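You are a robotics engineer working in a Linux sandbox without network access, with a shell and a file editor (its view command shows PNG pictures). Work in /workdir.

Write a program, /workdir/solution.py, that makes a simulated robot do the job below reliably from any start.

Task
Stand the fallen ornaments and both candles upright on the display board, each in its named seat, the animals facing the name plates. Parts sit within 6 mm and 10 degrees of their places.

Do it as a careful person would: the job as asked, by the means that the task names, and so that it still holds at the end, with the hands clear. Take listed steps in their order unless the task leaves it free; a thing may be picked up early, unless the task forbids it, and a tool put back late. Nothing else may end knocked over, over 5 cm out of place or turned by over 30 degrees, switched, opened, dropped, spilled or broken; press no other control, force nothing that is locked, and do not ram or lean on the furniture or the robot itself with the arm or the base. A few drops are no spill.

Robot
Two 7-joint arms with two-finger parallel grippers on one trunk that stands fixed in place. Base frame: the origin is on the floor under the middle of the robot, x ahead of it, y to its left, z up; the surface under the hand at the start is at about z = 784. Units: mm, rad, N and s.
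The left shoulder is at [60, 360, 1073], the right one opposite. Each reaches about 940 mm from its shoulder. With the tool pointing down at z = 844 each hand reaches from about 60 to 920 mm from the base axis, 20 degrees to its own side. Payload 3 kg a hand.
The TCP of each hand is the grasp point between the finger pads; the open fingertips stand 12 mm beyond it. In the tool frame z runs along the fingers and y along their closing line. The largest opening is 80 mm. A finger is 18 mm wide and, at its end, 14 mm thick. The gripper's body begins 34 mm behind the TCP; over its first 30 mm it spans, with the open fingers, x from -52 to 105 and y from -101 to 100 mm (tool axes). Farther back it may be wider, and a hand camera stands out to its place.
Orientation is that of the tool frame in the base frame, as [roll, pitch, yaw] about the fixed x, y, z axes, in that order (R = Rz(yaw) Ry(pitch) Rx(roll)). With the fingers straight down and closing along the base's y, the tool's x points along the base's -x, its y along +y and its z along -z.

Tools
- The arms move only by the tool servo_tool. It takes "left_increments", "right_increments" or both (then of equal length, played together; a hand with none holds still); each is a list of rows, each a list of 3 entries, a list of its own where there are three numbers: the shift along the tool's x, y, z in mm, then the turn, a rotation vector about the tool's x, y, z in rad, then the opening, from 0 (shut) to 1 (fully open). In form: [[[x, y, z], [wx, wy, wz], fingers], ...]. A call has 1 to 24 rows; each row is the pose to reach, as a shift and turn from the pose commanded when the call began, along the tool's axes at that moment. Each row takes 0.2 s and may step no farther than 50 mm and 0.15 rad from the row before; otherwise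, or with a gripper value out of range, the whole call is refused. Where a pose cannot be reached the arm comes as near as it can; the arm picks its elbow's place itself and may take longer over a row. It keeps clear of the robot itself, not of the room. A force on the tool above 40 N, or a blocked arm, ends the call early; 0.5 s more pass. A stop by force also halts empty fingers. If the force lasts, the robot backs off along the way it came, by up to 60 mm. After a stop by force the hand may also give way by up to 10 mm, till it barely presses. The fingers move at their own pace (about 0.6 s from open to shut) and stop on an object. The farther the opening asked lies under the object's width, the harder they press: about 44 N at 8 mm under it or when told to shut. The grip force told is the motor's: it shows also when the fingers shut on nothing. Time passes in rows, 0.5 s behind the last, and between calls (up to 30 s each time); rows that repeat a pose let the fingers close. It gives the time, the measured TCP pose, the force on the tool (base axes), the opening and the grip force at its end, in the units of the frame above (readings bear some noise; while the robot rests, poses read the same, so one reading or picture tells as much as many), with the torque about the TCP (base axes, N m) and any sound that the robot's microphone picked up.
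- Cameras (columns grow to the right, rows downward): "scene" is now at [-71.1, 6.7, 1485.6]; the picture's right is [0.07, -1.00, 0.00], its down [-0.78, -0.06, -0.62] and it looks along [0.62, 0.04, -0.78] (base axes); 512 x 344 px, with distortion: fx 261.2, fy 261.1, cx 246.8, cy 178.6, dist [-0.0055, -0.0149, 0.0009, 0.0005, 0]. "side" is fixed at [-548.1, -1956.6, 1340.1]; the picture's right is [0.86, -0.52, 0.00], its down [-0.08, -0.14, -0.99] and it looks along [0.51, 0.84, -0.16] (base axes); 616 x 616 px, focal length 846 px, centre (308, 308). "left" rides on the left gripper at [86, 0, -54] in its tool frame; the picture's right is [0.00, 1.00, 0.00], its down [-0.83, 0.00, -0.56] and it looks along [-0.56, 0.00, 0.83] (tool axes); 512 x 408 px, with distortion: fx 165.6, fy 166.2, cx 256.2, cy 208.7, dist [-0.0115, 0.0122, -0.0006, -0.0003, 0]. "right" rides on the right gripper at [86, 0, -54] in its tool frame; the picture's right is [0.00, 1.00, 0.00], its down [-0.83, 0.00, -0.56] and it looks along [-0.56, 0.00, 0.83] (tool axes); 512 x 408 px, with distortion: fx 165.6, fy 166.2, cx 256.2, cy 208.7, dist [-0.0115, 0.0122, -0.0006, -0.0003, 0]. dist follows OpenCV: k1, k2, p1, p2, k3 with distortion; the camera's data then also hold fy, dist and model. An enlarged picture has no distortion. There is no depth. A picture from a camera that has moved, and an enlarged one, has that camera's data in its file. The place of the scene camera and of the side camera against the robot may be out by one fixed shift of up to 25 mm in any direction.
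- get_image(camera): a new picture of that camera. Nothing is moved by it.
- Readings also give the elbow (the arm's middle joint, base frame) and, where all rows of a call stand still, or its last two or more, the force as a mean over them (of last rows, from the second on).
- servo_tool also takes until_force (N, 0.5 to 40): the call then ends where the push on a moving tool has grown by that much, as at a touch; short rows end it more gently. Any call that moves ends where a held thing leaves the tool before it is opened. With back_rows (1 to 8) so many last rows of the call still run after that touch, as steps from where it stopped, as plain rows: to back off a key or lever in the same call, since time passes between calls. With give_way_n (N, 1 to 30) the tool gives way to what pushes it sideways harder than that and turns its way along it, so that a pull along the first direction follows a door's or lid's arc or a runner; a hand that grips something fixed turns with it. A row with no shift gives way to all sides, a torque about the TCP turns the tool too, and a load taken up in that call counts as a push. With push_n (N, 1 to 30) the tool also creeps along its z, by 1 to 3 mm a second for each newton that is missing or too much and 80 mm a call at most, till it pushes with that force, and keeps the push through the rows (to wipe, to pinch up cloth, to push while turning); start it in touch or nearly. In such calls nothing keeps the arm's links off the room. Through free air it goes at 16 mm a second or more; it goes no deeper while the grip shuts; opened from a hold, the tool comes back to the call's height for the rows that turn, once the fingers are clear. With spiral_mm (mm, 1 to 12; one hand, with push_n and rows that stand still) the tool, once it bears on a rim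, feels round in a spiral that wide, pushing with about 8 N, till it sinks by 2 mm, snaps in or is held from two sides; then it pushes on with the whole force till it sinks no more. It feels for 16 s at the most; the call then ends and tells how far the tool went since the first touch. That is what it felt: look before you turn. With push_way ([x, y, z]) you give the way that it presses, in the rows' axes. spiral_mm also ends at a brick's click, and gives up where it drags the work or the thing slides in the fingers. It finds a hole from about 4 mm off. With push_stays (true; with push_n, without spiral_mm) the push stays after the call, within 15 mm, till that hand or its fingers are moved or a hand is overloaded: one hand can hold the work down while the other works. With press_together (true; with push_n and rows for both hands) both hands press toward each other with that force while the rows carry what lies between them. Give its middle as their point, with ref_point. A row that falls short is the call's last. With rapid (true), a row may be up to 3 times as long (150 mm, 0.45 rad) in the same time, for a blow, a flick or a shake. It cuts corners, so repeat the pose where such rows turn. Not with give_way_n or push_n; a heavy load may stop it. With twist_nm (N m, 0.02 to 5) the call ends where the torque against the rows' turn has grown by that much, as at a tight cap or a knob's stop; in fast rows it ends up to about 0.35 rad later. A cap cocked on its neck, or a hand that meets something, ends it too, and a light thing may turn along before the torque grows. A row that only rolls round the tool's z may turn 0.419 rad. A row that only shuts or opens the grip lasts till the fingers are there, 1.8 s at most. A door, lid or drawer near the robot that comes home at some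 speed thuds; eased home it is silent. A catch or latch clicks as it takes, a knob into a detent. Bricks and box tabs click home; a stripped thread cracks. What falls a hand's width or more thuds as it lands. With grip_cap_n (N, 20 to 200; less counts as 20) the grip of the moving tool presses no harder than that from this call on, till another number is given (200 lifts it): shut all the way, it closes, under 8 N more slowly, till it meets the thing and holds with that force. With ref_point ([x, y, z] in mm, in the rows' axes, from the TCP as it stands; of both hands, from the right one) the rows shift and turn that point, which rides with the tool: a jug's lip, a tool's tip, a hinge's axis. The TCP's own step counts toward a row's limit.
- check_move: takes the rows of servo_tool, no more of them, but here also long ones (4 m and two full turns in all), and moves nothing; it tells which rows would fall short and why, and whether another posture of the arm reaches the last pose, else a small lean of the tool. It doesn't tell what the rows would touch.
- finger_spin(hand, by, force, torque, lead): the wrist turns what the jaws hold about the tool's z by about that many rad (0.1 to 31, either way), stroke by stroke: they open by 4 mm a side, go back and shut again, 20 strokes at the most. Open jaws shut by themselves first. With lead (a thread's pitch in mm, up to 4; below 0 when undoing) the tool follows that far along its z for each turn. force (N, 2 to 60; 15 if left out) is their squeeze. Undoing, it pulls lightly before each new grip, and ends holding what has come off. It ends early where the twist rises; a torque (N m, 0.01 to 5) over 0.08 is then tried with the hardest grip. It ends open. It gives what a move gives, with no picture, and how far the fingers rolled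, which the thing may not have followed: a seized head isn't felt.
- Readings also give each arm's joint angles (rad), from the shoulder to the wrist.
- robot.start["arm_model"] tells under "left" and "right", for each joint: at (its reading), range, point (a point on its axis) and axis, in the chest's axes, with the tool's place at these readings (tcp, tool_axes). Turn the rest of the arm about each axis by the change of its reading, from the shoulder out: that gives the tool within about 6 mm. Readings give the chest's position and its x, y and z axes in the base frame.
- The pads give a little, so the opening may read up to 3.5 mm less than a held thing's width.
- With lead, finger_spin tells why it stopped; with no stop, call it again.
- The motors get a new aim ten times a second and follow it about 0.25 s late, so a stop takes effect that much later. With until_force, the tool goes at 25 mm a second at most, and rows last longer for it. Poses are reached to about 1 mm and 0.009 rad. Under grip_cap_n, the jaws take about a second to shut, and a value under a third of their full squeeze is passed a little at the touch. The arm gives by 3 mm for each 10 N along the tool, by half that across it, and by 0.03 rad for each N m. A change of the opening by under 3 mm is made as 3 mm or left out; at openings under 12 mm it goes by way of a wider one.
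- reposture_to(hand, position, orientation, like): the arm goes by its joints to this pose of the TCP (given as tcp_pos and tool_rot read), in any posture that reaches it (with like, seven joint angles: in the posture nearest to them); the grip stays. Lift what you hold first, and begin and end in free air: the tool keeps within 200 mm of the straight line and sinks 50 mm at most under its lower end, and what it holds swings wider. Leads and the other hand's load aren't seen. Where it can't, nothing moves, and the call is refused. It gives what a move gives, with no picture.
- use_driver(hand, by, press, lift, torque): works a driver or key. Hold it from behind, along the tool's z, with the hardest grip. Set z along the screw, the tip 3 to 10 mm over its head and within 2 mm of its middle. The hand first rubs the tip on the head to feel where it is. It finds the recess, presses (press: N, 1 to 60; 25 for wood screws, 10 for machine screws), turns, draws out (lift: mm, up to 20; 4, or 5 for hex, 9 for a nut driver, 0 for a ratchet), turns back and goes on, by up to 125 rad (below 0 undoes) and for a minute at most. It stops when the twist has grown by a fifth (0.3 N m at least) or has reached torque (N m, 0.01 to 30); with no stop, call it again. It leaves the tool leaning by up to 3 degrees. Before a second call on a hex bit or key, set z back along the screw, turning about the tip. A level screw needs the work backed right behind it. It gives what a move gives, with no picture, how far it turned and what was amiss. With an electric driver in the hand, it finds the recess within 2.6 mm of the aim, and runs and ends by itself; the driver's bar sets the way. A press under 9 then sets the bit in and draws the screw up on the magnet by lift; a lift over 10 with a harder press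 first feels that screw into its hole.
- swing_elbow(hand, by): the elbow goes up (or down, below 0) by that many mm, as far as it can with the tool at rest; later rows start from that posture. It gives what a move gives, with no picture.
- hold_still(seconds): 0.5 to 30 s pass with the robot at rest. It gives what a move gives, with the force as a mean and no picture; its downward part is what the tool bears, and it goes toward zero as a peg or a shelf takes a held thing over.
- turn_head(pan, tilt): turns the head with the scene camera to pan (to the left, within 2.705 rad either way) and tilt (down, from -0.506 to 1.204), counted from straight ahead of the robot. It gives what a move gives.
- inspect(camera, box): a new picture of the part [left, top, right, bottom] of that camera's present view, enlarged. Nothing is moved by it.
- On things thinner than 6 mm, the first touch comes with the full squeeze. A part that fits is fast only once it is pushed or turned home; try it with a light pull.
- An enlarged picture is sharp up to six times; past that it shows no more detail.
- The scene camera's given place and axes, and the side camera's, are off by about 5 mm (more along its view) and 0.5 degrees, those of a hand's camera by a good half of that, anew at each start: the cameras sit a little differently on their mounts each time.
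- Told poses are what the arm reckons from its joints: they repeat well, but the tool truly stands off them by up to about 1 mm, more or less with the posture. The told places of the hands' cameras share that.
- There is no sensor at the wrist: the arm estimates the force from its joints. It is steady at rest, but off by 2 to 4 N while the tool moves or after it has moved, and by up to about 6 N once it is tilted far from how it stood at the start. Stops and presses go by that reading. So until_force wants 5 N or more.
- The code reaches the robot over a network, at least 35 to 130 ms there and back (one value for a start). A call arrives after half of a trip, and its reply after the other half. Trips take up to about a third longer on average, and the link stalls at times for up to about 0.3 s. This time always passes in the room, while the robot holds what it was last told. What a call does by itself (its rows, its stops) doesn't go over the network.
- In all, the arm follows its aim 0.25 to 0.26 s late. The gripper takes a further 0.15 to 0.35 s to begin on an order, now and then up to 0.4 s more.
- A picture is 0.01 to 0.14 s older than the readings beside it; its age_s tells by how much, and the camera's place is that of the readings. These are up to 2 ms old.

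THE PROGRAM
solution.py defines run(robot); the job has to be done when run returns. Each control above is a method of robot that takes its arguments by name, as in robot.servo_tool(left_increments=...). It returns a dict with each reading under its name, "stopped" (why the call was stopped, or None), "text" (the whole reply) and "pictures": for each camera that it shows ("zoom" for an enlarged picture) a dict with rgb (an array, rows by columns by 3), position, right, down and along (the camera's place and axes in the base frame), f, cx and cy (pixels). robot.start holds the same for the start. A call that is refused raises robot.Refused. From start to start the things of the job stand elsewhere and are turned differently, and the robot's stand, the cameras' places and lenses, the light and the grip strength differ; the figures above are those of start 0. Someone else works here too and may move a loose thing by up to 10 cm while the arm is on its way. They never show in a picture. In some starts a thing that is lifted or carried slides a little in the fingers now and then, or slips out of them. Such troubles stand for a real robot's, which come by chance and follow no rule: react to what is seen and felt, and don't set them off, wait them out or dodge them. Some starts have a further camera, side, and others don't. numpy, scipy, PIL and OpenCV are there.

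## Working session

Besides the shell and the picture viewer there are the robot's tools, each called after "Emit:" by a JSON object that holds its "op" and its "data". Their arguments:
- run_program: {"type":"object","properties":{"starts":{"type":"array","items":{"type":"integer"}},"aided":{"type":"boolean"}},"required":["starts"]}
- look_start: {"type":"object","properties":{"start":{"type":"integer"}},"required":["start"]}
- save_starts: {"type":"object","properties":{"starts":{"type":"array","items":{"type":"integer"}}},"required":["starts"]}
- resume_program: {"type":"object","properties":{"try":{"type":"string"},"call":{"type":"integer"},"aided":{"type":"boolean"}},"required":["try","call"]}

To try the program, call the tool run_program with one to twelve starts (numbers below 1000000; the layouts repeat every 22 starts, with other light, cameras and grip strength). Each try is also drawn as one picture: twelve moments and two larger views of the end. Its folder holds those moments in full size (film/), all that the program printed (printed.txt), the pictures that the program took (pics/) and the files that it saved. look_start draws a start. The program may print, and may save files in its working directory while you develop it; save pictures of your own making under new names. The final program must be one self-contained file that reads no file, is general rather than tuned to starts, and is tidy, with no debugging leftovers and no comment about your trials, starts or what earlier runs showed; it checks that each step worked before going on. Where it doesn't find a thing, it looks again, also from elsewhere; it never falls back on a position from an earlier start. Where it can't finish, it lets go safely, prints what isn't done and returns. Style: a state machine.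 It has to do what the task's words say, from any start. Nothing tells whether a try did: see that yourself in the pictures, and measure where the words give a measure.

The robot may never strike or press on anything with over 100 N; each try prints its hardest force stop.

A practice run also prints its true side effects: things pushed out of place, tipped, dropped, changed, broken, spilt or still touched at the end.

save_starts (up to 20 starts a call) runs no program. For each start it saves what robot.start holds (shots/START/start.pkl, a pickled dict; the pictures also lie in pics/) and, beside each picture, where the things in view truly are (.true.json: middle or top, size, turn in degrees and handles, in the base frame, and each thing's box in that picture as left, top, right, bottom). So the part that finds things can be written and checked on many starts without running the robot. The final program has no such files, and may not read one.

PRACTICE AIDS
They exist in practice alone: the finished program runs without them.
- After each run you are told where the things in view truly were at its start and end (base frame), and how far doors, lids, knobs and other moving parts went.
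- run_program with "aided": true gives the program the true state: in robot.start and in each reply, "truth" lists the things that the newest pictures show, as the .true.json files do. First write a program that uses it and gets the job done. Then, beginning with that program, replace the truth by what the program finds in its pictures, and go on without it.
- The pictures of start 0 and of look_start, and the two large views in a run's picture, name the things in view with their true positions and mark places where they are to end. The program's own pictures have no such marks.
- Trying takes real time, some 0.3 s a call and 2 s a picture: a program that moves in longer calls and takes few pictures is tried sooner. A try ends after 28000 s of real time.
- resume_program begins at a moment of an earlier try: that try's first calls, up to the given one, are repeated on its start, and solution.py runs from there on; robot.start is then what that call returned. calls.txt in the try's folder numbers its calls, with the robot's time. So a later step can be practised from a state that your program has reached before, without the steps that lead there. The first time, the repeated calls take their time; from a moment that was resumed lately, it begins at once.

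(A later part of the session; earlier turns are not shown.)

```bash
cd /workdir && python3 - <<'E'
import re
def sub(f,a,b,n=1):
    s=open(f).read(); assert a in s,(f,a); open(f,'w').write(s.replace(a,b) if n==0 else s.replace(a,b,n))
sub('src/36_room.py','''    ((409, -1500, -800), (700, 1500, 1500)),                                  # wall
''','''    ((412, -1500, -800), (700, 1500, 1500)),                                  # wall
''')
sub('src/36_room.py','''    ((200, -1500, -800), (417, -480, 1500)))                                  # dresser and curtain
''','''    ((200, -1500, -800), (417, -495, -40)),                                   # dresser
    ((355, -1500, -40), (417, -495, 1500)),                                   # mirror
    ((220, -1500, 140), (417, -510, 1500)))                                   # curtain
''')
# hand
sub('src/40_hand.py','''        self.load = None
        self.load_pose = None
''','''        self.load = self.grasp = None
''')
sub('src/40_hand.py','''    def load_balls(self):
        return move_balls(self.load_pose, self.load.shape.balls) if self.load else None
''','''    @property
    def load_pose(self):
        return self.tool @ inverse(self.grasp.tool)

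    @property
    def lost_load(self):
        return self.load is not None and self.width < 0.5 * self.load.shape.least_width

    def load_balls(self):
        """The balls of the held thing in the tool frame."""
        return move_balls(inverse(self.grasp.tool), self.load.shape.balls) if self.load else None
''')
sub('src/40_hand.py','''        if self.load and self.width < 0.5 * self.load.shape.least_width:
''','''        if self.lost_load:
''')
sub('src/40_hand.py','''    def settle(self, target):''','''    def feel(self, target, step=4.0):
        """Moves toward the target until a touch that recurs at once. Returns how far it is from the target."""
        for attempt in range(5):
            before = self.tool
            if not self.line(target, step, TOUCH_N) or (attempt and difference(before, self.tool)[0] < 2):
                break
        return difference(self.tool, target)[0]

    def withdraw(self):
        """Leaves a tight place by the straight ways that have the most room."""
        obstacles, load = self.cell.obstacles(self), self.load_balls()
        for _ in range(4):
            if self.gap(self.joints[None], obstacles, self.width, load)[0] > FREE_GAP:
                return
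            tool, options = self.tool, []
            back, inward = -tool[:3, 2], unit((self.arm.shoulder - tool[:3, 3]) * (1, 0.3, 0))
            ways = [Z, Z + 0.4 * inward, Z + inward] + [back, back + Z, 3 * back + Z, back + inward] * (load is None or back[2] > 0.3)
            for way, toll in zip(unit(ways), (0, 0.1, 0.2, 0.05, 0.1, 0.1, 0.2)):
                tools = np.array([shifted(tool, way * distance) for distance in (3, 8, 15, 24, 35, 50)])
                path = self.arm.follow(self.joints, tools)
                if path is not None:
                    options.append((np.exp(-self.gap(path, obstacles, self.width, load) / 8).sum() + toll, tools[-1]))
            if not options:
                return
            self.line(min(options, key=lambda one: one[0])[1], 6, PULL_N)

    def settle(self, target):''')
sub('src/40_hand.py','''TOUCH_N = 7.0
GRIP_N = 35.0
''','''FREE_GAP = 18.0
TOUCH_N, PULL_N, GRIP_N = 7.0, 15.0, 40.0
''')
# finder: pivot
sub('src/54_finder.py','''def fit(shape, guess, views, play, axes=np.eye(3), screens=(), reaches=NEAR_SEARCH):
    """Moves a thing from the guess until its outline lies on the edges in the views.

    The play says how far it may be off along and about the given axes (mm, then rad). Each view may be
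    shifted a little too, the head's more than a hand's.
    """
    plays = np.concatenate([play] + [[0.5 if view.camera.hand else 2.5] * 3 for view in views])
    pivot, frame, change = pose(axes, apply(guess, shape.centre)), guess, np.zeros(len(plays))
''','''def fit(shape, guess, views, play, screens=(), reaches=NEAR_SEARCH, pivot=None):
    """Moves a thing from the guess until its outline lies on the edges in the views.

    The play says how far it may be off along and about the axes of the pivot (mm, then rad), which
    is its centre unless given. Each view may be shifted a little too, the head's more than a hand's.
    """
    plays = np.concatenate([play] + [[0.5 if view.camera.hand else 2.5] * 3 for view in views])
    pivot = pose(None, apply(guess, shape.centre)) if pivot is None else pivot
    axes, frame, change = pivot[:3, :3], guess, np.zeros(len(plays))
''')
sub('src/54_finder.py','return fit(shape, guess, views, play, screens=screens, reaches=reaches)','return fit(shape, guess, views, play, screens, reaches)')
sub('src/54_finder.py','''HELD_PLAY = np.array([3, 0.6, 3, 0.05, 0.15, 0.03])
''','''HELD_PLAY = np.array([3, 0.8, 3, 0.08, 0.15, 0.05])
SEATED_PLAY = np.array([5, 5, 3, 0.06, 0.06, 0.15])
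''')
sub('src/54_finder.py','''NEAR_SEARCH, WIDE_SEARCH = (6, 4, 3, 2, 1.5, 1.2), (12, 9, 6, 4, 3, 2, 1.5, 1.2)
HELD_PLAY = np.array([3, 0.8, 3, 0.08, 0.15, 0.05])
SEATED_PLAY = np.array([5, 5, 3, 0.06, 0.06, 0.15])
''','''HELD_PLAY = np.array([3, 0.8, 3, 0.08, 0.15, 0.05])
SEATED_PLAY = np.array([5, 5, 3, 0.06, 0.06, 0.15])
NEAR_SEARCH, WIDE_SEARCH = (6, 4, 3, 2, 1.5, 1.2), (12, 9, 6, 4, 3, 2, 1.5, 1.2)
''')
sub('src/60_cell.py','''        self.pose = None
        self.rest = None
        self.seat = None
        self.picks = 0
        self.setbacks = 0
''','''        self.pose = self.picked_at = self.seat = None
        self.picks = self.setbacks = 0
''')
sub('src/62_reach.py','''    """A hand's way to a pose: through free air to the entry, and straight on from there."""

    def __init__(self, hand, way, joints, cost, number):
        self.hand, self.entry, self.goal = hand, way[0], way[-1]
        self.joints, self.cost, self.number = joints, cost, number
''','''    """A hand's way to a goal: through free air to the entry, and straight on from there.

    The planners add what it is for: the thing's place at the goal, the grasp on it and its purpose,
    the seat, or the other hand's reach to take the thing over.
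    """

    def __init__(self, hand, way, joints, cost, number):
        self.hand, self.entry, self.goal = hand, way[0], way[-1]
        self.joints, self.cost, self.number = joints, cost, number
        self.place = self.grasp = self.purpose = self.seat = self.takes = None
''')
# plans
f='src/70_plans.py'
sub(f,'PURPOSES = {"seat": 0.0, "stand": 3.0, "pass": 3.5, "lay": 14.0}','PURPOSES = {"seat": 0.0, "stand": 3.0, "pass": 3.5, "lay": 14.0, "shift": 0.0}')
sub(f,'''    return next(reaches(hand, ways, costs, obstacles, 48), None)
''','''    reach = next(reaches(hand, ways, costs, obstacles, 48), None)
    if reach:
        reach.place = places[reach.number]
    return reach
''')
sub(f,'''        reach.seat, reach.place = seats[reach.number], places[reach.number]
''','''        reach.seat = seats[reach.number]
''')
sub(f,'''    reach = plan_lowering(hand, thing, grasp, places, costs, 35)
    if reach:
        reach.seat, reach.place = None, places[reach.number]
    return reach
''','''    return plan_lowering(hand, thing, grasp, places, costs, 35)


def plan_shifting(hand, thing, grasp, frame):
    """A reach that lays the thing down as it lay at this pose, but a little farther from the others."""
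    cell, shape = hand.cell, thing.shape
    others, obstacles = np.vstack([(0, 0, -1e4, 0), *cell.screens(thing)]), cell.obstacles(hand, thing, parked=True)
    shifts = np.array([(x, y, 0) for x in (-5, -15, -30) for y in range(-30, -81, -10)]) @ cell.board[:3, :3].T
    places = np.array([shifted(frame, shift) for shift in shifts])
    ways, feet = approaches(places @ grasp.tool), apply(inverse(cell.board) @ places, shape.spheres[:, :3])
    costs = np.linalg.norm(shifts, axis=1) / 150 + crowding(ball_gaps(move_balls(places, shape.balls), others), 5, 80)
    costs += crowding(clearance(obstacles, ways, grasp.opening), 2, 10)
    costs += crowding((feet[..., :2] - FURNITURE[0][0][:2]).min((1, 2)), 25, 50)
    costs += crowding((np.abs(feet[..., :2]) - BOARD_HALF).max(2).min(1), 6, 12) + crowding(-shifts[:, 0], 0, 15) / 2
    reach = next(reaches(hand, ways, costs, obstacles), None)
    if reach:
        reach.place = places[reach.number]
    return reach
''')
sub(f,'''                gives.takes, gives.grasp = takes, other
''','''                gives.takes, takes.grasp = takes, other
''')
sub(f,'''    """The giver's reach to a meeting of the hands; with it come the taker's reach and grasp."""''','''    """The giver's reach to a meeting of the hands; with it comes the taker's reach."""''')
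sub(f,'''def plan_onward(hand, thing, grasp, purpose):
    if purpose == "seat":
        return plan_seating(hand, thing, grasp)
    if purpose == "pass":
        return plan_pass(hand, thing, grasp)
    return plan_putting(hand, thing, grasp, np.eye(3) if purpose == "stand" else thing.rest)
''','''def plan_onward(hand, thing, grasp, purpose, picked_at):
    if purpose == "seat":
        return plan_seating(hand, thing, grasp)
    if purpose == "pass":
        return plan_pass(hand, thing, grasp)
    if purpose == "shift":
        return plan_shifting(hand, thing, grasp, picked_at)
    return plan_putting(hand, thing, grasp, np.eye(3) if purpose == "stand" else picked_at[:3, :3])
''')
sub(f,'plan_onward(hand, thing, grasp, purpose)\n                tried','plan_onward(hand, thing, grasp, purpose, frames[reach.number])\n                tried')
sub(f,'''to seat the thing, stand it up, pass it to the other hand or lay it aside."""''','''to seat the thing, stand it up, pass it on, lay it aside or shift it."""''')
# search
f='src/66_search.py'
sub(f,'''    if score < SURE:
        raise Trouble(f"the {thing.name} is not where it was")
''','''    if score < SURE:
        thing.pose = thing.seat = None
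        search(cell, thing, views[0].camera.look())
        raise Trouble(f"the {thing.name} is not where it was")
''')
sub(f,'''            search(cell, thing, view)
    spot_freshener(cell, view)
''','''            search(cell, thing, view)
    spot_freshener(cell, view)
    sweep(cell, [thing for thing in cell.things if thing.pose is None and thing.setbacks < MOST_SETBACKS])
''')
sub(f,'''GOOD, SURE = 0.7, 0.5
''','''GOOD, SURE = 0.7, 0.5
MOST_SETBACKS = 6
''')
sub(f,'''                        search(cell, thing, view)


def survey''','''                        search(cell, thing, view)
    for thing in missing:
        thing.setbacks += 2 * (thing.pose is None)


def survey''')
E
cat > src/80_skills.py <<'E'


# ------------------------------------------------------------------ handling

RIM_HEIGHT = 3.2
RIM_SEARCH = ((0, 0), (0, 0), (2, 0), (-2, 0), (0, 2), (0, -2), (2.5, 2.5), (-2.5, -2.5), (2.5, -2.5), (-2.5, 2.5))


def nearest(frames, frame):
    return min(frames, key=lambda one: difference(one, frame)[1])


def departs(a, b, distance, angle):
    return np.greater(difference(a, b), (distance, angle)).any()


def grip(hand, thing, grasp, frame):
    """Shuts the fingers on the thing at this pose, and checks by their opening that they hold it as meant."""
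    width = hand.shut()
    if not grasp.width - 9 < width < min(grasp.width + 6, grasp.opening - 3):
        raise Trouble(f"the {hand.name} hand met {width:.0f} mm in place of the {thing.name}'s {grasp.width:.0f} mm")
    off = apply(inverse(frame @ grasp.tool), hand.tool[:3, 3]) * (1, 0, 1)
    hand.load, hand.grasp = thing, Grasp(grasp.tool @ pose(None, off), grasp.width)


def pick_up(thing, reach, views):
    """Grips the thing. Returns False, without touching it, if a last look calls for another plan."""
    hand, grasp, shape = reach.hand, reach.grasp, thing.shape
    cell = hand.cell
    hand.other.park()
    hand.open(grasp.opening)
    reach.enter()
    views.insert(0, zoom_on(cell.cameras[hand.name], shape, thing.pose, 40))
    locate(cell, thing, views)
    place = nearest(shape.variants(thing.pose), reach.place)
    goal = place @ grasp.tool
    if departs(goal, reach.goal, 8, 8) or clearance(pick_obstacles(cell, thing), approaches(goal[None]), grasp.opening)[0] < 0:
        return False
    if hand.line(backed(goal, 45), 10, PULL_N) or hand.feel(goal) > 4:
        raise Trouble(f"the {hand.name} hand met something on its way to the {thing.name}")
    grip(hand, thing, grasp, place)
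    thing.pose, thing.seat, thing.picked_at = None, None, place
    thing.picks += 1
    return True


def measure_load(hand, *helpers):
    """Sees how the held thing sits in the fingers, with the hand's own camera and the others named."""
    cell, shape, tool, believed = hand.cell, hand.load.shape, hand.tool, hand.load_pose
    views = [zoom_on(cell.cameras[name], shape, believed) for name in (hand.name, *helpers)]
    pads, screens, found = backed(tool, -PAD_MIDDLE), cell.screens(), []
    for slide, tilt in itertools.product((0, 8, -8), (0, 18, -18, 40, -40)):
        guess = pads @ pose(turn(Y, tilt), unit(inverse(pads)[:3, 2] * (1, 0, 1) + 1e-6) * -slide) @ inverse(pads) @ believed
        for reaches in (NEAR_SEARCH, WIDE_SEARCH):
            frame = fit(shape, guess, views, HELD_PLAY, screens, reaches, pads)
            scores = [agreement(shape, frame, view, screens) for view in views]
            found.append((0.5 * (max(scores) + np.mean(scores)) - abs(tilt) / 1000 - abs(slide) / 400, frame))
        if max(score for score, _ in found) > GOOD:
            break
    score, frame = max(found, key=lambda one: one[0])
    if score > 0.35:
        hand.grasp = Grasp(inverse(frame) @ tool, hand.grasp.width)
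    return views


def hand_over(gives):
    """Passes the held thing to the other hand. Returns False if it has moved in the fingers too far for this plan."""
    giver, taker, grasp = gives.hand, gives.takes.hand, gives.takes.grasp
    thing, planned = giver.load, giver.grasp
    giver.travel(gives.joints[-1], gives.goal)
    taker.open(grasp.opening)
    gives.takes.enter()
    measure_load(giver, taker.name)
    goal = giver.load_pose @ grasp.tool
    if departs(giver.grasp.tool, planned.tool, 12, 15) or passing_gap(giver.grasp, grasp, inverse(giver.tool) @ goal) < 1.5:
        return False
    if taker.line(backed(goal, 45), 10, PULL_N) or taker.feel(goal) > 4:
        raise Trouble(f"the {taker.name} hand met something on its way to the {thing.name}")
    grip(taker, thing, grasp, giver.load_pose)
    let_go(giver)
    taker.check({"stopped": None})
    return True


def let_go(hand):
    """Opens the fingers and draws the hand back along them."""
    opening = hand.grasp.opening
    hand.load = hand.grasp = None
    hand.open(opening)
    hand.line(backed(hand.tool, APPROACH), 6, PULL_N)


def lower(hand, goal):
    """Feels down to the goal and a little beyond. Returns how far above it the held thing came to bear."""
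    hand.settle(shifted(goal, Z * (POCKET_DEPTH + 4)))
    hand.feel(shifted(goal, -Z * 7), 2)
    return hand.tool[2, 3] - goal[2, 3]


def set_down(reach):
    """Sets the held thing on the reach's place. Returns False if it has moved in the fingers too far for this plan."""
    hand, thing, place = reach.hand, reach.hand.load, reach.place
    cell = hand.cell
    hand.other.park()
    reach.enter()
    for attempt, aside in enumerate(RIM_SEARCH if reach.seat else RIM_SEARCH[:1]):
        for height in (HOVER, 16)[bool(attempt):]:
            if hand.line(shifted(place @ hand.grasp.tool, Z * height), 6, PULL_N):
                raise Trouble(f"the {thing.name} met something on its way down")
            measure_load(hand, "scene")
            goal = place @ hand.grasp.tool
            if departs(goal, reach.goal, 15, 15) or clearance(cell.obstacles(hand), descents(goal[None]), hand.grasp.opening)[0] < 0:
                return False
        if reach.seat:
            view = cell.cameras[hand.name].look([(*place[:3, 3], 100)])
            screens = cell.screens() + [move_balls(hand.tool, hand.load_balls())]
            board, met = calibrate(cell.board, [view], NEARBY_PLAY, FIXED, screens)
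            goal = shifted(board @ inverse(cell.board) @ goal if met > 0.5 else goal, (*aside, 0))
        if lower(hand, goal) < RIM_HEIGHT or not reach.seat:
            thing.pose = hand.load_pose
            let_go(hand)
            return True
    raise Trouble(f"the {thing.name} does not go into its seat")


def shift_aside(hand):
    """Lifts the gripped thing a little and lays it down farther from the others."""
    thing, start = hand.load, hand.tool
    reach = plan_shifting(hand, thing, hand.grasp, thing.picked_at)
    if reach:
        shift = (reach.place - thing.picked_at)[:3, 3]
        hand.line(shifted(start, Z * 12 + shift * (0.5, 0, 0)), 4, PULL_N)
        hand.line(shifted(start, Z * 12 + shift), 5, PULL_N)
        hand.feel(shifted(hand.tool, Z * (start[2, 3] - hand.tool[2, 3])), 2)
    thing.pose = shifted(thing.picked_at, (hand.tool - start)[:3, 3] * (1, 1, 0))
    let_go(hand)


def check_seat(cell, thing, views):
    """Measures whether the thing stands in a free seat of its name, and notes that seat."""
    thing.seat = None
    for seat in cell.free_seats(thing) if is_upright(thing.pose) else ():
        places = seat.poses(cell.board)
        if difference(places[0], thing.pose)[0] < 12:
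            frame = fit(thing.shape, thing.pose, views, SEATED_PLAY, cell.screens(thing))
            off = inverse(nearest(places, frame)) @ frame
            tilt, yaw = math.acos(min(1, off[2, 2])) / DEG, 0 if seat.round else math.atan2(off[1, 0], off[0, 0]) / DEG
            if np.linalg.norm(off[:2, 3]) < 4.5 and off[2, 3] < RIM_HEIGHT and tilt < 4.5 and abs(yaw) < 7:
                thing.seat = seat
    return thing.seat is not None
E
cat > src/90_job.py <<'E'


# --------------------------------------------------------- the state machine

MOST_TROUBLES, MOST_PICKS, MOST_REPLANS = 30, 8, 4
WAYS_TO_SEAT = ("seat", "stand", "pass")
POT_ROOM = 40.0


class Job:
    """Each state is a method that does one step, checks it and returns the next state."""

    def __init__(self, robot):
        self.cell = Cell(robot)
        self.aligned = False
        self.thing = self.purposes = self.views = self.reach = None
        self.replans = self.troubles = self.shifts = 0

    @property
    def holder(self):
        return next((hand for hand in self.cell.hands.values() if hand.load), None)

    def run(self):
        state = self.align
        while state:
            try:
                state = state()
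            except Trouble as trouble:
                print(f"{state.__name__}: {trouble}")
                self.troubles += 1
                if self.thing:
                    self.thing.setbacks += 1
                state = self.recover if self.troubles < MOST_TROUBLES else self.finish

    def align(self):
        align_cameras(self.cell)
        self.aligned = True
        return self.survey

    def survey(self):
        self.thing = None
        survey(self.cell)
        return self.choose

    def agenda(self):
        """What to try next, the best first: things, each with the purposes to pick it up for."""
        waiting = [thing for thing in self.cell.placed()
                   if not thing.seat and thing.setbacks < MOST_SETBACKS and thing.picks < MOST_PICKS]
        small, pots = ([thing for thing in waiting if thing.shape.leafy == leafy] for leafy in (False, True))
        crowded = [pot for pot in pots if any(ball_gaps(thing.balls[None], pot.balls)[0] < POT_ROOM for thing in small)]
        return ([(pot, ("shift",)) for pot in crowded if self.shifts < 1] + [(thing, WAYS_TO_SEAT) for thing in small]
                + [(pot, ("shift",)) for pot in pots if small and self.shifts < 3]
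                + [(thing, ("lay",)) for thing in small] + [(pot, WAYS_TO_SEAT) for pot in pots])

    def choose(self):
        for self.thing, self.purposes in self.agenda():
            self.views = examine(self.cell, self.thing)
            if check_seat(self.cell, self.thing, self.views):
                return self.survey
            self.reach, self.replans = plan_pick(self.cell, self.thing, self.purposes), 0
            if self.reach:
                return self.pick
        lost = [thing for thing in self.cell.things if thing.pose is None and thing.setbacks < MOST_SETBACKS]
        return self.survey if lost else self.finish

    def count_replan(self):
        self.replans += 1
        if self.replans > MOST_REPLANS:
            self.replans = 0
            raise Trouble(f"no plan for the {self.thing.name} holds")

    def pick(self):
        if not pick_up(self.thing, self.reach, self.views):
            self.count_replan()
            self.reach.hand.withdraw()
            self.reach = plan_pick(self.cell, self.thing, self.purposes)
            return self.pick if self.reach else self.choose
        self.purposes = (self.reach.purpose,)
        return self.shift if self.reach.purpose == "shift" else self.lift

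    def shift(self):
        self.shifts += 1
        shift_aside(self.holder)
        return self.recover

    def lift(self):
        self.holder.withdraw()
        measure_load(self.holder, "scene")
        return self.route

    def route(self):
        """Plans where the held thing goes next, as it now sits in the fingers."""
        hand, thing = self.holder, self.thing
        purposes = ("lay",) if thing.setbacks >= MOST_SETBACKS else ("seat", *self.purposes, *WAYS_TO_SEAT, "lay")
        for purpose in dict.fromkeys(purposes):
            if purpose != "shift" and np.isfinite(purpose_cost(thing.shape, hand.grasp, purpose)):
                self.reach = plan_onward(hand, thing, hand.grasp, purpose, thing.picked_at)
                if self.reach:
                    return self.pass_on if purpose == "pass" else self.place
        return self.abandon

    def pass_on(self):
        if not hand_over(self.reach):
            self.count_replan()
            self.holder.other.withdraw()
            self.holder.other.park()
            return self.route
        self.purposes = ("stand",)
        self.holder.other.withdraw()
        self.holder.other.park()
        return self.lift

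    def place(self):
        if not set_down(self.reach):
            self.count_replan()
            self.holder.withdraw()
            return self.route
        self.reach.hand.withdraw()
        return self.verify if self.reach.seat else self.survey

    def verify(self):
        cell, thing = self.cell, self.thing
        if not check_seat(cell, thing, examine(cell, thing)):
            raise Trouble(f"the {thing.name} does not stand in its seat")
        print(f"the {thing.name} stands in its seat")
        return self.survey

    def abandon(self):
        """Lowers the held thing straight down until it bears on something, and lets go."""
        hand = self.holder
        hand.feel(shifted(hand.tool, Z * (TABLE_HEIGHT - 5 - self.thing.shape.lowest(hand.load_pose))))
        self.thing.pose = hand.load_pose
        let_go(hand)
        raise Trouble(f"there was no way on for the {self.thing.name}")

    def recover(self):
        """Frees the hands, and goes on with what one of them holds or else with a new look round."""
        for hand in self.cell.hands.values():
            if hand.lost_load:
                hand.load = hand.grasp = None
            if not hand.load and hand.fingers == 0:
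                hand.open(max(hand.width + 12, 30))
        for hand in sorted(self.cell.hands.values(), key=lambda hand: hand.load is not None) if self.cell.board is not None else ():
            hand.withdraw()
        if not self.holder:
            return self.survey if self.aligned else self.align
        self.holder.other.park()
        return self.lift if self.thing.setbacks < MOST_SETBACKS + 2 else self.abandon

    def finish(self):
        """Lets go, takes the hands clear and tells what is not done."""
        steps = [self.abandon] * bool(self.holder)
        steps += [step for hand in self.cell.hands.values() for step in (hand.withdraw, hand.park)] * self.aligned
        for step in steps:
            try:
                step()
            except Trouble as trouble:
                print(f"finish: {trouble}")
        undone = [thing.name for thing in self.cell.things if not thing.seat]
        print("Not done: " + ", ".join(undone) if undone else "All things stand in their seats.")


def run(robot):
    Job(robot).run()
E
python3 - <<'E'
s=open('/workdir/src/64_survey.py').read()
s=s.replace('BOARD_PLAY = (30, 30, 3, 0.0002, 0.0002, 0.05)\n','BOARD_PLAY = (30, 30, 3, 0.0002, 0.0002, 0.05)\nNEARBY_PLAY = (2, 2, 0.5, 0.0002, 0.0002, 0.003)\n')
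open('/workdir/src/64_survey.py','w').write(s)
E
cat > dev/trace.py <<'E'

# ---- development tracing
NAMES={'spray':'spray','candle':'gold candle','flowers':'flower pot'}
def truth_of(c,name,near):
    T=[x for x in c.readings.get('truth') or () if NAMES.get(name,name) in x['name']]
    return min(T,key=lambda x:np.linalg.norm(x['centre']-near)) if T else None
def vs_truth(c,name,frame):
    if frame is None: return None
    ce=apply(frame,SHAPES[name].centre); x=truth_of(c,name,ce)
    return x and f"err{(ce-x['centre']).round(1)} tilt {math.degrees(math.acos(min(1,frame[2,2]))):.0f}/{x['tilt']} yaw {math.degrees(math.atan2(frame[1,0],frame[0,0])):.0f}/{x['yaw']}"
CALLS=[0]; T0=time.time()
_call=Cell.call
def _c(s,control,**a):
    CALLS[0]+=1; r=_call(s,control,**a)
    if r['stopped']: 
        h=a.get('hand') or ('left' if 'left_increments' in a else 'right')
        log('      stop',CALLS[0],control,h,r['stopped'][:70],np.array(r[h+'_tcp_pos']),np.array(r[h+'_contact_force']))
    snd=[l for l in r['text'].split('\n') if 'sound' in l.lower() or 'heard' in l.lower()]
    if snd: log('      SOUND',CALLS[0],snd)
    return r
Cell.call=_c
def wrap_state(name):
    f=getattr(Job,name)
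    @functools.wraps(f)
    def g(s):
        TAG[0]=name+' '+(s.thing.name if s.thing else ''); t=time.process_time()
        log(f"{name} {s.thing.name if s.thing else ''} call {CALLS[0]} view {len(REC)} t {s.cell.readings['time_s']:.0f} real {time.time()-T0:.0f}")
        try: r=f(s)
        except Trouble as e: log('   TROUBLE',e); raise
        if name in('choose','route') and s.reach and r.__name__ in('pick','place','pass_on'):
            q=s.reach; g_=q.grasp or (q.takes and q.takes.grasp)
            log('   plan',s.thing.name,q.hand.name,q.purpose or r.__name__,f'cost {q.cost:.1f}',six(q.goal).round(),g_ and f'at {g_.tool[:3,3].round()} lean {g_.lean:.0f} w {g_.width:.0f}')
        if name=='survey':
            log('   '+'; '.join(f"{t.name} {'SEAT' if t.seat else None if t.pose is None else t.centre.round()}" for t in s.cell.things))
        if name=='verify' and STOP_AFTER and s.thing.name==STOP_AFTER: return None
        return r
    setattr(Job,name,g)
for n in 'align survey choose pick shift lift route pass_on place verify abandon recover finish'.split(): wrap_state(n)
_locate=locate
def locate(cell,thing,views):
    old=thing.pose; _locate(cell,thing,views)
    log('   locate',thing.name,[v.number for v in views],np.array([agreement(thing.shape,thing.pose,v,cell.screens(thing)) for v in views]),'moved',np.array(difference(old,thing.pose,thing.shape.centre)),vs_truth(cell,thing.name,thing.pose))
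_ml=measure_load
def measure_load(hand,*h):
    old=hand.load_pose; t=time.process_time(); v=_ml(hand,*h); d=inverse(hand.tool)@hand.load_pose@inverse(old)@hand.tool
    log('   load',hand.load.name,[x.number for x in v],np.array([agreement(hand.load.shape,hand.load_pose,x,hand.cell.screens()) for x in v]),'moved',six(d).round(1),vs_truth(hand.cell,hand.load.name,hand.load_pose),f'w {hand.width} {time.process_time()-t:.1f}s')
    for x in v: REC[x.number]['fitted']=(hand.load.name,hand.load_pose)
    return v
_grip=grip
def grip(hand,thing,grasp,frame):
    log('   grip off',six(inverse(frame@grasp.tool)@hand.tool).round(1),'force',hand.reading('contact_force'))
    _grip(hand,thing,grasp,frame); log('   grip',hand.width,round(grasp.width,1),hand.reading('gripper_force'),hand.reading('contact_force'))
_lower=lower
def lower(hand,goal):
    r=_lower(hand,goal); log('   lower',round(r,1),six(inverse(goal)@hand.tool).round(1),hand.reading('contact_force')); return r
_cal=calibrate
def calibrate(board,views,bp,cp,screens=()):
    b,m=_cal(board,views,bp,cp,screens); log('   board',[v.number for v in views],six(inverse(board)@b),round(m,2)); return b,m
_cs=check_seat
def check_seat(cell,thing,views):
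    r=_cs(cell,thing,views)
    for seat in SEATS:
        if seat.name==thing.name and difference(seat.poses(cell.board)[0],thing.pose)[0]<20:
            f=fit(thing.shape,thing.pose,views,SEATED_PLAY,cell.screens(thing)); log('   seat',r,six(inverse(nearest(seat.poses(cell.board),f))@f).round(1),vs_truth(cell,thing.name,f))
    return r
_pg=passing_gap
STOP_AFTER=None
def run(robot):
    j=Job(robot)
    try: j.run()
    finally: dump(j.cell); log('end',CALLS[0],len(REC),j.cell.readings['time_s'],time.time()-T0,time.process_time())
E
python3 - <<'E'
s=open('/workdir/dev/record.py').read().replace('h.load and h.load.name,h.load_pose)','h.load and h.load.name,h.load and h.load_pose)')
open('/workdir/dev/record.py','w').write(s)
s=open('/workdir/dev/plan0.py').read()
s=s[:s.index('def play(n)')].replace('; t.rest=t.pose[:3,:3]','')+'''def play(n):
    c,F=layout(n); print('start',n,'freshener',F); j=Job(c.robot); j.cell=c
    for k in range(20):
        t0=time.time()
        for t,p in j.agenda():
            r=plan_pick(c,t,p)
            if r: break
            print('   --',t.name,p)
        else: break
        o=plan_onward(r.hand,t,r.grasp,r.purpose,r.place); s=say(r); t.picks+=1
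        if r.purpose=='shift': j.shifts+=1; s+=f' {(o.place-t.pose)[:3,3]}'
        if r.purpose=='pass':
            g=o.takes.grasp; s+=f" -> at{g.tool[:3,3].round()} lean{g.lean:.0f} pc{partners(t.shape,r.grasp)[0][0]:.1f} c{o.cost:.1f}"; o=plan_seating(r.hand.other,t,g)
        print('  ',t.name,s,f'on{o.cost:.1f} {time.time()-t0:.1f}s'); t.pose,t.seat=o.place,o.seat
    print('undone',[t.name for t in c.things if not t.seat])
'''
open('/workdir/dev/plan0.py','w').write(s)
E
echo 'for n in (0,3,16): play(n)' > /tmp/p.py; cat dev/plan0.py /tmp/p.py > /tmp/q.py; tools/run.sh /tmp/q.py
```

```text
start 0 freshener False
   flowers r shift c1.0 at[-22.   0.  30.] lean90/7 w63 [-15. -40.   0.] on0.6 0.2s
   panda r pass c7.9 at[ 0. -6. 34.] lean100/3 w34 -> at[-25.   0.  40.] lean40 pc2.9 c1.1 on1.3 1.7s
   rhino r pass c8.4 at[ 1. -6. 32.] lean129/14 w34 -> at[-25.   0.  41.] lean20 pc2.0 c1.3 on1.0 1.9s
   lion l pass c8.2 at[ 1. -6. 38.] lean90/12 w26 -> at[-26.   0.  42.] lean30 pc1.9 c1.1 on1.1 1.5s
   spray l stand c4.2 at[ 0. -3. 61.] lean80/7 w35 on0.6 1.2s
   spray l seat c1.4 at[ 0.  0. 80.] lean0/0 w35 on0.5 0.2s
   candle l pass c5.9 at[ 0. -4. 26.] lean140/52 w49 -> at[ 0.  0. 34.] lean0 pc0.1 c1.3 on0.2 1.4s
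   candle r seat c1.4 at[ 0. -1. 43.] lean10/9 w50 on0.8 1.3s
   tiger r pass c11.2 at[-3.  6. 37.] lean100/11 w28 -> at[27.  0. 43.] lean40 pc2.6 c1.1 on2.5 1.8s
   flowers r seat c5.6 at[-26.   0.  25.] lean84/2 w60 on3.8 0.1s
undone []
start 3 freshener False
   flowers r shift c1.1 at[-22.   0.  30.] lean90/7 w63 [-15. -50.   0.] on0.7 0.1s
   panda r pass c7.9 at[ 0. -6. 34.] lean100/3 w34 -> at[-25.   0.  40.] lean40 pc2.9 c1.1 on1.2 0.9s
   rhino r pass c8.4 at[ 1. -6. 32.] lean129/14 w34 -> at[-25.   0.  41.] lean20 pc2.0 c1.2 on1.0 0.9s
   lion l pass c6.7 at[ 1. -6. 38.] lean90/12 w26 -> at[-26.   0.  42.] lean30 pc1.9 c1.1 on1.1 0.8s
   spray l stand c4.1 at[ 0. -3. 61.] lean80/7 w35 on0.6 0.7s
   spray l seat c1.3 at[ 0.  0. 80.] lean0/0 w35 on-0.2 0.3s
   candle l pass c6.1 at[ 0. -4. 26.] lean140/52 w49 -> at[ 0.  0. 34.] lean0 pc0.1 c1.2 on0.3 0.8s
   candle l seat c1.3 at[ 0. -1. 43.] lean10/8 w50 on0.5 0.9s
   tiger r pass c8.5 at[-1.  6. 38.] lean90/26 w28 -> at[-31.  -1.  41.] lean20 pc1.1 c1.1 on1.8 0.8s
   flowers r seat c5.6 at[-26.   0.  25.] lean84/2 w60 on3.8 0.1s
undone []
start 16 freshener False
   flowers r shift c1.1 at[-22.   0.  30.] lean90/7 w63 [-15. -50.   0.] on0.7 0.1s
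   panda r pass c7.9 at[ 0. -6. 34.] lean100/3 w34 -> at[-25.   0.  40.] lean40 pc2.9 c1.1 on1.2 1.0s
   rhino r pass c8.4 at[ 1. -6. 32.] lean129/14 w34 -> at[-25.   0.  41.] lean20 pc2.0 c1.2 on1.0 1.1s
   lion l pass c6.7 at[ 1. -6. 38.] lean90/12 w26 -> at[-26.   0.  42.] lean30 pc1.9 c1.1 on1.1 0.8s
   spray l stand c4.1 at[ 0. -3. 61.] lean80/7 w35 on0.6 0.7s
   spray l seat c1.3 at[ 0.  0. 80.] lean0/0 w35 on-0.2 0.3s
   candle l pass c7.5 at[ 0. -4. 26.] lean140/52 w49 -> at[ 0.  0. 34.] lean0 pc0.1 c1.2 on0.3 1.4s
   candle l seat c1.3 at[ 0. -1. 43.] lean10/9 w50 on0.5 0.9s
   tiger r pass c6.7 at[-1.  6. 38.] lean90/26 w28 -> at[-31.  -1.  41.] lean20 pc1.1 c1.1 on1.8 0.9s
   flowers r seat c5.6 at[-26.   0.  25.] lean84/2 w60 on3.8 0.1s
undone []
```

```bash
cd /workdir && tools/build.sh dev/record.py dev/trace.py
```

```text
2213 /workdir/solution.py
```

Emit:
{"op": "run_program", "data": {"starts": [0], "aided": true}}

```text
start 0: the program crashed; ended at 114 s after 74 calls; force stops 0; side effects: toy panda is still touched; picture: runs/017_start0/film.png
truly, at the start (base frame, mm): room spray bottle middle [678.0, 117.0, 806.0], turned -84.0 degrees; toy panda middle [678.0, 1.0, 807.0], turned -1.0 degrees; toy rhino middle [680.0, -116.0, 809.0], turned -170.0 degrees; gold candle middle [834.0, 128.0, 809.0], turned -79.0 degrees; gold candle middle [795.0, -38.0, 815.0], turned -87.0 degrees; toy lion middle [674.0, 228.0, 803.0], turned 7.0 degrees; toy tiger middle [858.0, -136.0, 801.0], turned 158.0 degrees; artificial flower pot middle [763.0, -325.0, 877.0], turned -104.0 degrees; lighter trigger middle [472.0, 793.0, 794.0], slid to -0.0 (shut 0.0, open 7.0); gas lighter middle [475.0, 762.0, 794.0], turned -90.0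 degrees; candle snuffer middle [537.0, 608.0, 802.0], turned -88.0 degrees; display board middle [518.0, -35.0, 792.0], turned -90.0 degrees; sponge middle [615.0, 760.0, 800.0]
truly, at the end (base frame, mm): room spray bottle middle [678.0, 117.0, 806.0], turned -84.0 degrees; toy panda middle [678.0, 2.0, 807.0], turned -2.0 degrees; toy rhino middle [680.0, -116.0, 809.0], turned -170.0 degrees; gold candle middle [834.0, 128.0, 809.0], turned -79.0 degrees; gold candle middle [795.0, -38.0, 815.0], turned -87.0 degrees; toy lion middle [674.0, 228.0, 803.0], turned 7.0 degrees; toy tiger middle [858.0, -136.0, 801.0], turned 158.0 degrees; artificial flower pot middle [749.0, -366.0, 877.0], turned -104.0 degrees; flat tray middle [677.0, 56.0, 788.0], turned -89.0 degrees; display board middle [518.0, -35.0, 792.0], turned -90.0 degrees; air freshener lid middle [802.0, 232.0, 892.0], turned to -0.0 degrees (shut 0.0, open 92.0); socket switch middle [941.0, -47.0, 854.0], turned to -6.0 degrees (shut -6.0, open 6.0); air freshener middle [822.0, 232.0, 890.0], turned -91.0 degrees
truly, parts that move: lighter trigger slides from 0 (shut) to 7 (open) mm: -0 at the start, -0 to -0 on the way, -0 at the end; air freshener lid turns from 0 (shut) to 92 (open) degrees: -0 at the start, -0 to -0 on the way, -0 at the end; socket switch turns from -6 (shut) to 6 (open) degrees: -6 at the start, -6 to -6 on the way, -6 at the end
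Traceback (most recent call last):
  File "solution.py", line 2212, in run
    try: j.run()
         ~~~~~^^
  File "solution.py", line 1989, in run
    state = state()
  File "solution.py", line 2170, in g
    try: r=f(s)
           ~^^^
  File "solution.py", line 2049, in lift
    self.holder.withdraw()
    ~~~~~~~~~~~~~~~~~~~~^^
  File "solution.py", line 774, in withdraw
    ways = [Z, Z + 0.4 * inward, Z + inward] + [back, back + Z, 3 * back + Z, back + inward] * (load is None or back[2] > 0.3)
                                               ~~~~~~~~~~~~~~~~~~~~~~~~~~~~~~~~~~~~~~~~~~~~~~^~~~~~~~~~~~~~~~~~~~~~~~~~~~~~~~~
TypeError: can't multiply sequence by non-int of type 'numpy.bool'
```

```bash
cd /workdir && cat runs/017_start0/log.txt; python3 - <<'E'
s=open('/workdir/src/40_hand.py').read()
s=s.replace('''            ways = [Z, Z + 0.4 * inward, Z + inward] + [back, back + Z, 3 * back + Z, back + inward] * (load is None or back[2] > 0.3)
''','''            ways = [Z, Z + 0.4 * inward, Z + inward]
            if load is None or back[2] > 0.3:
                ways += [back, back + Z, 3 * back + Z, back + inward]
''')
open('/workdir/src/40_hand.py','w').write(s)
E
tools/build.sh dev/record.py dev/trace.py
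```

```text
align  call 0 view 0 t 0 real 0
   board [1, 2, 3, 4, 5, 6, 7, 8, 9, 10] [ 5.75  0.68 -0.42  0.01 -0.01 -0.11] 0.98
   board [12, 13, 14] [ 0.  0. -0. -0.  0.  0.] 0.98
survey  call 33 view 15 t 53 real 44
   panda [681.   1. 806.]; rhino [ 684. -117.  808.]; lion [680. 230. 801.]; spray [683. 117. 803.]; candle [798. -39. 817.]; candle [838. 128. 810.]; tiger [ 857. -136.  803.]; flowers [ 659. -259.  818.]
choose  call 48 view 30 t 53 real 69
   locate flowers [31, 30] [0.92 0.67] moved [1.72 1.61] err[-103.4   66.5  -60.9] tilt 84/84 yaw -2/-104.0
   plan flowers right shift cost 0.8 [ 647. -256.  837.  179.    6.  166.] at [-22.   0.  30.] lean 90 w 63
pick flowers call 51 view 32 t 70 real 72
   locate flowers [32, 31, 30] [0.74 0.82 0.6 ] moved [0.78 0.57] err[-103.7   67.2  -60.7] tilt 84/84 yaw -0/-104.0
   grip off [-0.4  0.1 -0.5 -0.2  0.1  0.1] force [0.2, 2.1, 2.0]
   grip 62.8 62.9 44.5 [1.2, 0.2, 0.0]
shift flowers call 57 view 33 t 81 real 80
recover flowers call 62 view 33 t 91 real 90
survey flowers call 62 view 33 t 91 real 90
   panda [681.   1. 806.]; rhino [ 684. -117.  808.]; lion [680. 230. 801.]; spray [683. 117. 803.]; candle [798. -39. 817.]; candle [838. 128. 810.]; tiger [ 857. -136.  803.]; flowers [ 645. -298.  816.]
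choose  call 64 view 34 t 94 real 93
   locate panda [35, 34] [0.66 0.61] moved [2.09 2.38] err[ 1.2  0.6 -0.5] tilt 105/103 yaw -1/-1.0
   plan panda left pass cost 7.8 [665.   9. 810. 175.  -3.  -1.] at [ 0. -6. 34.] lean 100 w 34
pick panda call 68 view 36 t 99 real 100
   locate panda [36, 35, 34] [0.68 0.57 0.54] moved [0.55 2.1 ] err[ 0.6  0.8 -0.4] tilt 103/103 yaw -2/-1.0
   grip off [ 0.4 -0.  -0.5  0.3 -0.2  0.4] force [1.7, -0.7, 3.3]
   grip 33.1 33.6 43.5 [1.8, -0.8, 3.3]
lift panda call 74 view 37 t 114 real 112
end 74 37 113.8 112.32306504249573 21.178096098
2215 /workdir/solution.py
```

Emit:
{"op": "run_program", "data": {"starts": [0], "aided": true}}

```text
start 0: the program ran to its end; ended at 2320 s after 1822 calls; force stops 0; side effects: none; picture: runs/018_start0/film.png
truly, at the start (base frame, mm): room spray bottle middle [678.0, 117.0, 806.0], turned -84.0 degrees; toy panda middle [678.0, 1.0, 807.0], turned -1.0 degrees; toy rhino middle [680.0, -116.0, 809.0], turned -170.0 degrees; gold candle middle [834.0, 128.0, 809.0], turned -79.0 degrees; gold candle middle [795.0, -38.0, 815.0], turned -87.0 degrees; toy lion middle [674.0, 228.0, 803.0], turned 7.0 degrees; toy tiger middle [858.0, -136.0, 801.0], turned 158.0 degrees; artificial flower pot middle [763.0, -325.0, 877.0], turned -104.0 degrees; lighter trigger middle [472.0, 793.0, 794.0], slid to -0.0 (shut 0.0, open 7.0); gas lighter middle [475.0, 762.0, 794.0], turned -90.0 degrees; candle snuffer middle [537.0, 608.0, 802.0], turned -88.0 degrees; display board middle [518.0, -35.0, 792.0], turned -90.0 degrees; sponge middle [615.0, 760.0, 800.0]
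truly, at the end (base frame, mm): room spray bottle middle [529.0, 254.0, 849.0], turned 180.0 degrees; toy panda middle [514.0, 175.0, 823.0], turned -180.0 degrees; toy rhino middle [518.0, 89.0, 823.0], turned 180.0 degrees; gold candle middle [834.0, 128.0, 809.0], turned -79.0 degrees; gold candle middle [528.0, -74.0, 826.0], turned 137.0 degrees; toy lion middle [521.0, -155.0, 826.0], turned 180.0 degrees; toy tiger middle [540.0, -196.0, 818.0], turned -173.0 degrees; artificial flower pot middle [235.0, 137.0, 877.0], turned 137.0 degrees; candle snuffer middle [537.0, 608.0, 802.0], turned -88.0 degrees
truly, parts that move: lighter trigger slides from 0 (shut) to 7 (open) mm: -0 at the start, -0 to -0 on the way, -0 at the end; air freshener lid turns from 0 (shut) to 92 (open) degrees: -0 at the start, -0 to -0 on the way, -0 at the end; socket switch turns from -6 (shut) to 6 (open) degrees: -6 at the start, -6 to -6 on the way, -6 at the end; small spray bottle trigger turns from 0 (shut) to 20 (open) degrees: -0 at the start, -0 to -0 on the way, -0 at the end; air freshener lid catch slides from 0 (shut) to 4 (open) mm: -0 at the start, -0 to -0 on the way, -0 at the end
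abandon: there was no way on for the panda
abandon: there was no way on for the panda
abandon: there was no way on for the panda
verify: the panda is not where it was
choose: the panda is not where it was
choose: the panda is not where it was
pass_on: the left hand met 26 mm in place of the rhino's 39 mm
pass_on: the right hand met 26 mm in place of the rhino's 39 mm
pass_on: the right hand met 26 mm in place of the rhino's 39 mm
pass_on: the right hand met 26 mm in place of the rhino's 39 mm
the rhino stands in its seat
the lion stands in its seat
verify: the spray does not stand in its seat
verify: the candle does not stand in its seat
verify: the candle does not stand in its seat
verify: the candle does not stand in its seat
place: the candle does not go into its seat
place: the candle does not go into its seat
place: the candle does not go into its seat
abandon: there was no way on for the candle
pick: the tiger is not where it was
pick: the right hand fell short
place: the tiger does not go into its seat
the tiger stands in its seat
place: the flowers does not go into its seat
place: no plan for the flowers holds
place: the flowers does not go into its seat
verify: the flowers does not stand in its seat
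choose: the tiger is not where it was
choose: the tiger is not where it was
abandon: there was no way on for the flowers
pick: the right hand met something on its way to the flowers
Not done: panda, candle, candle, tiger, flowers
```

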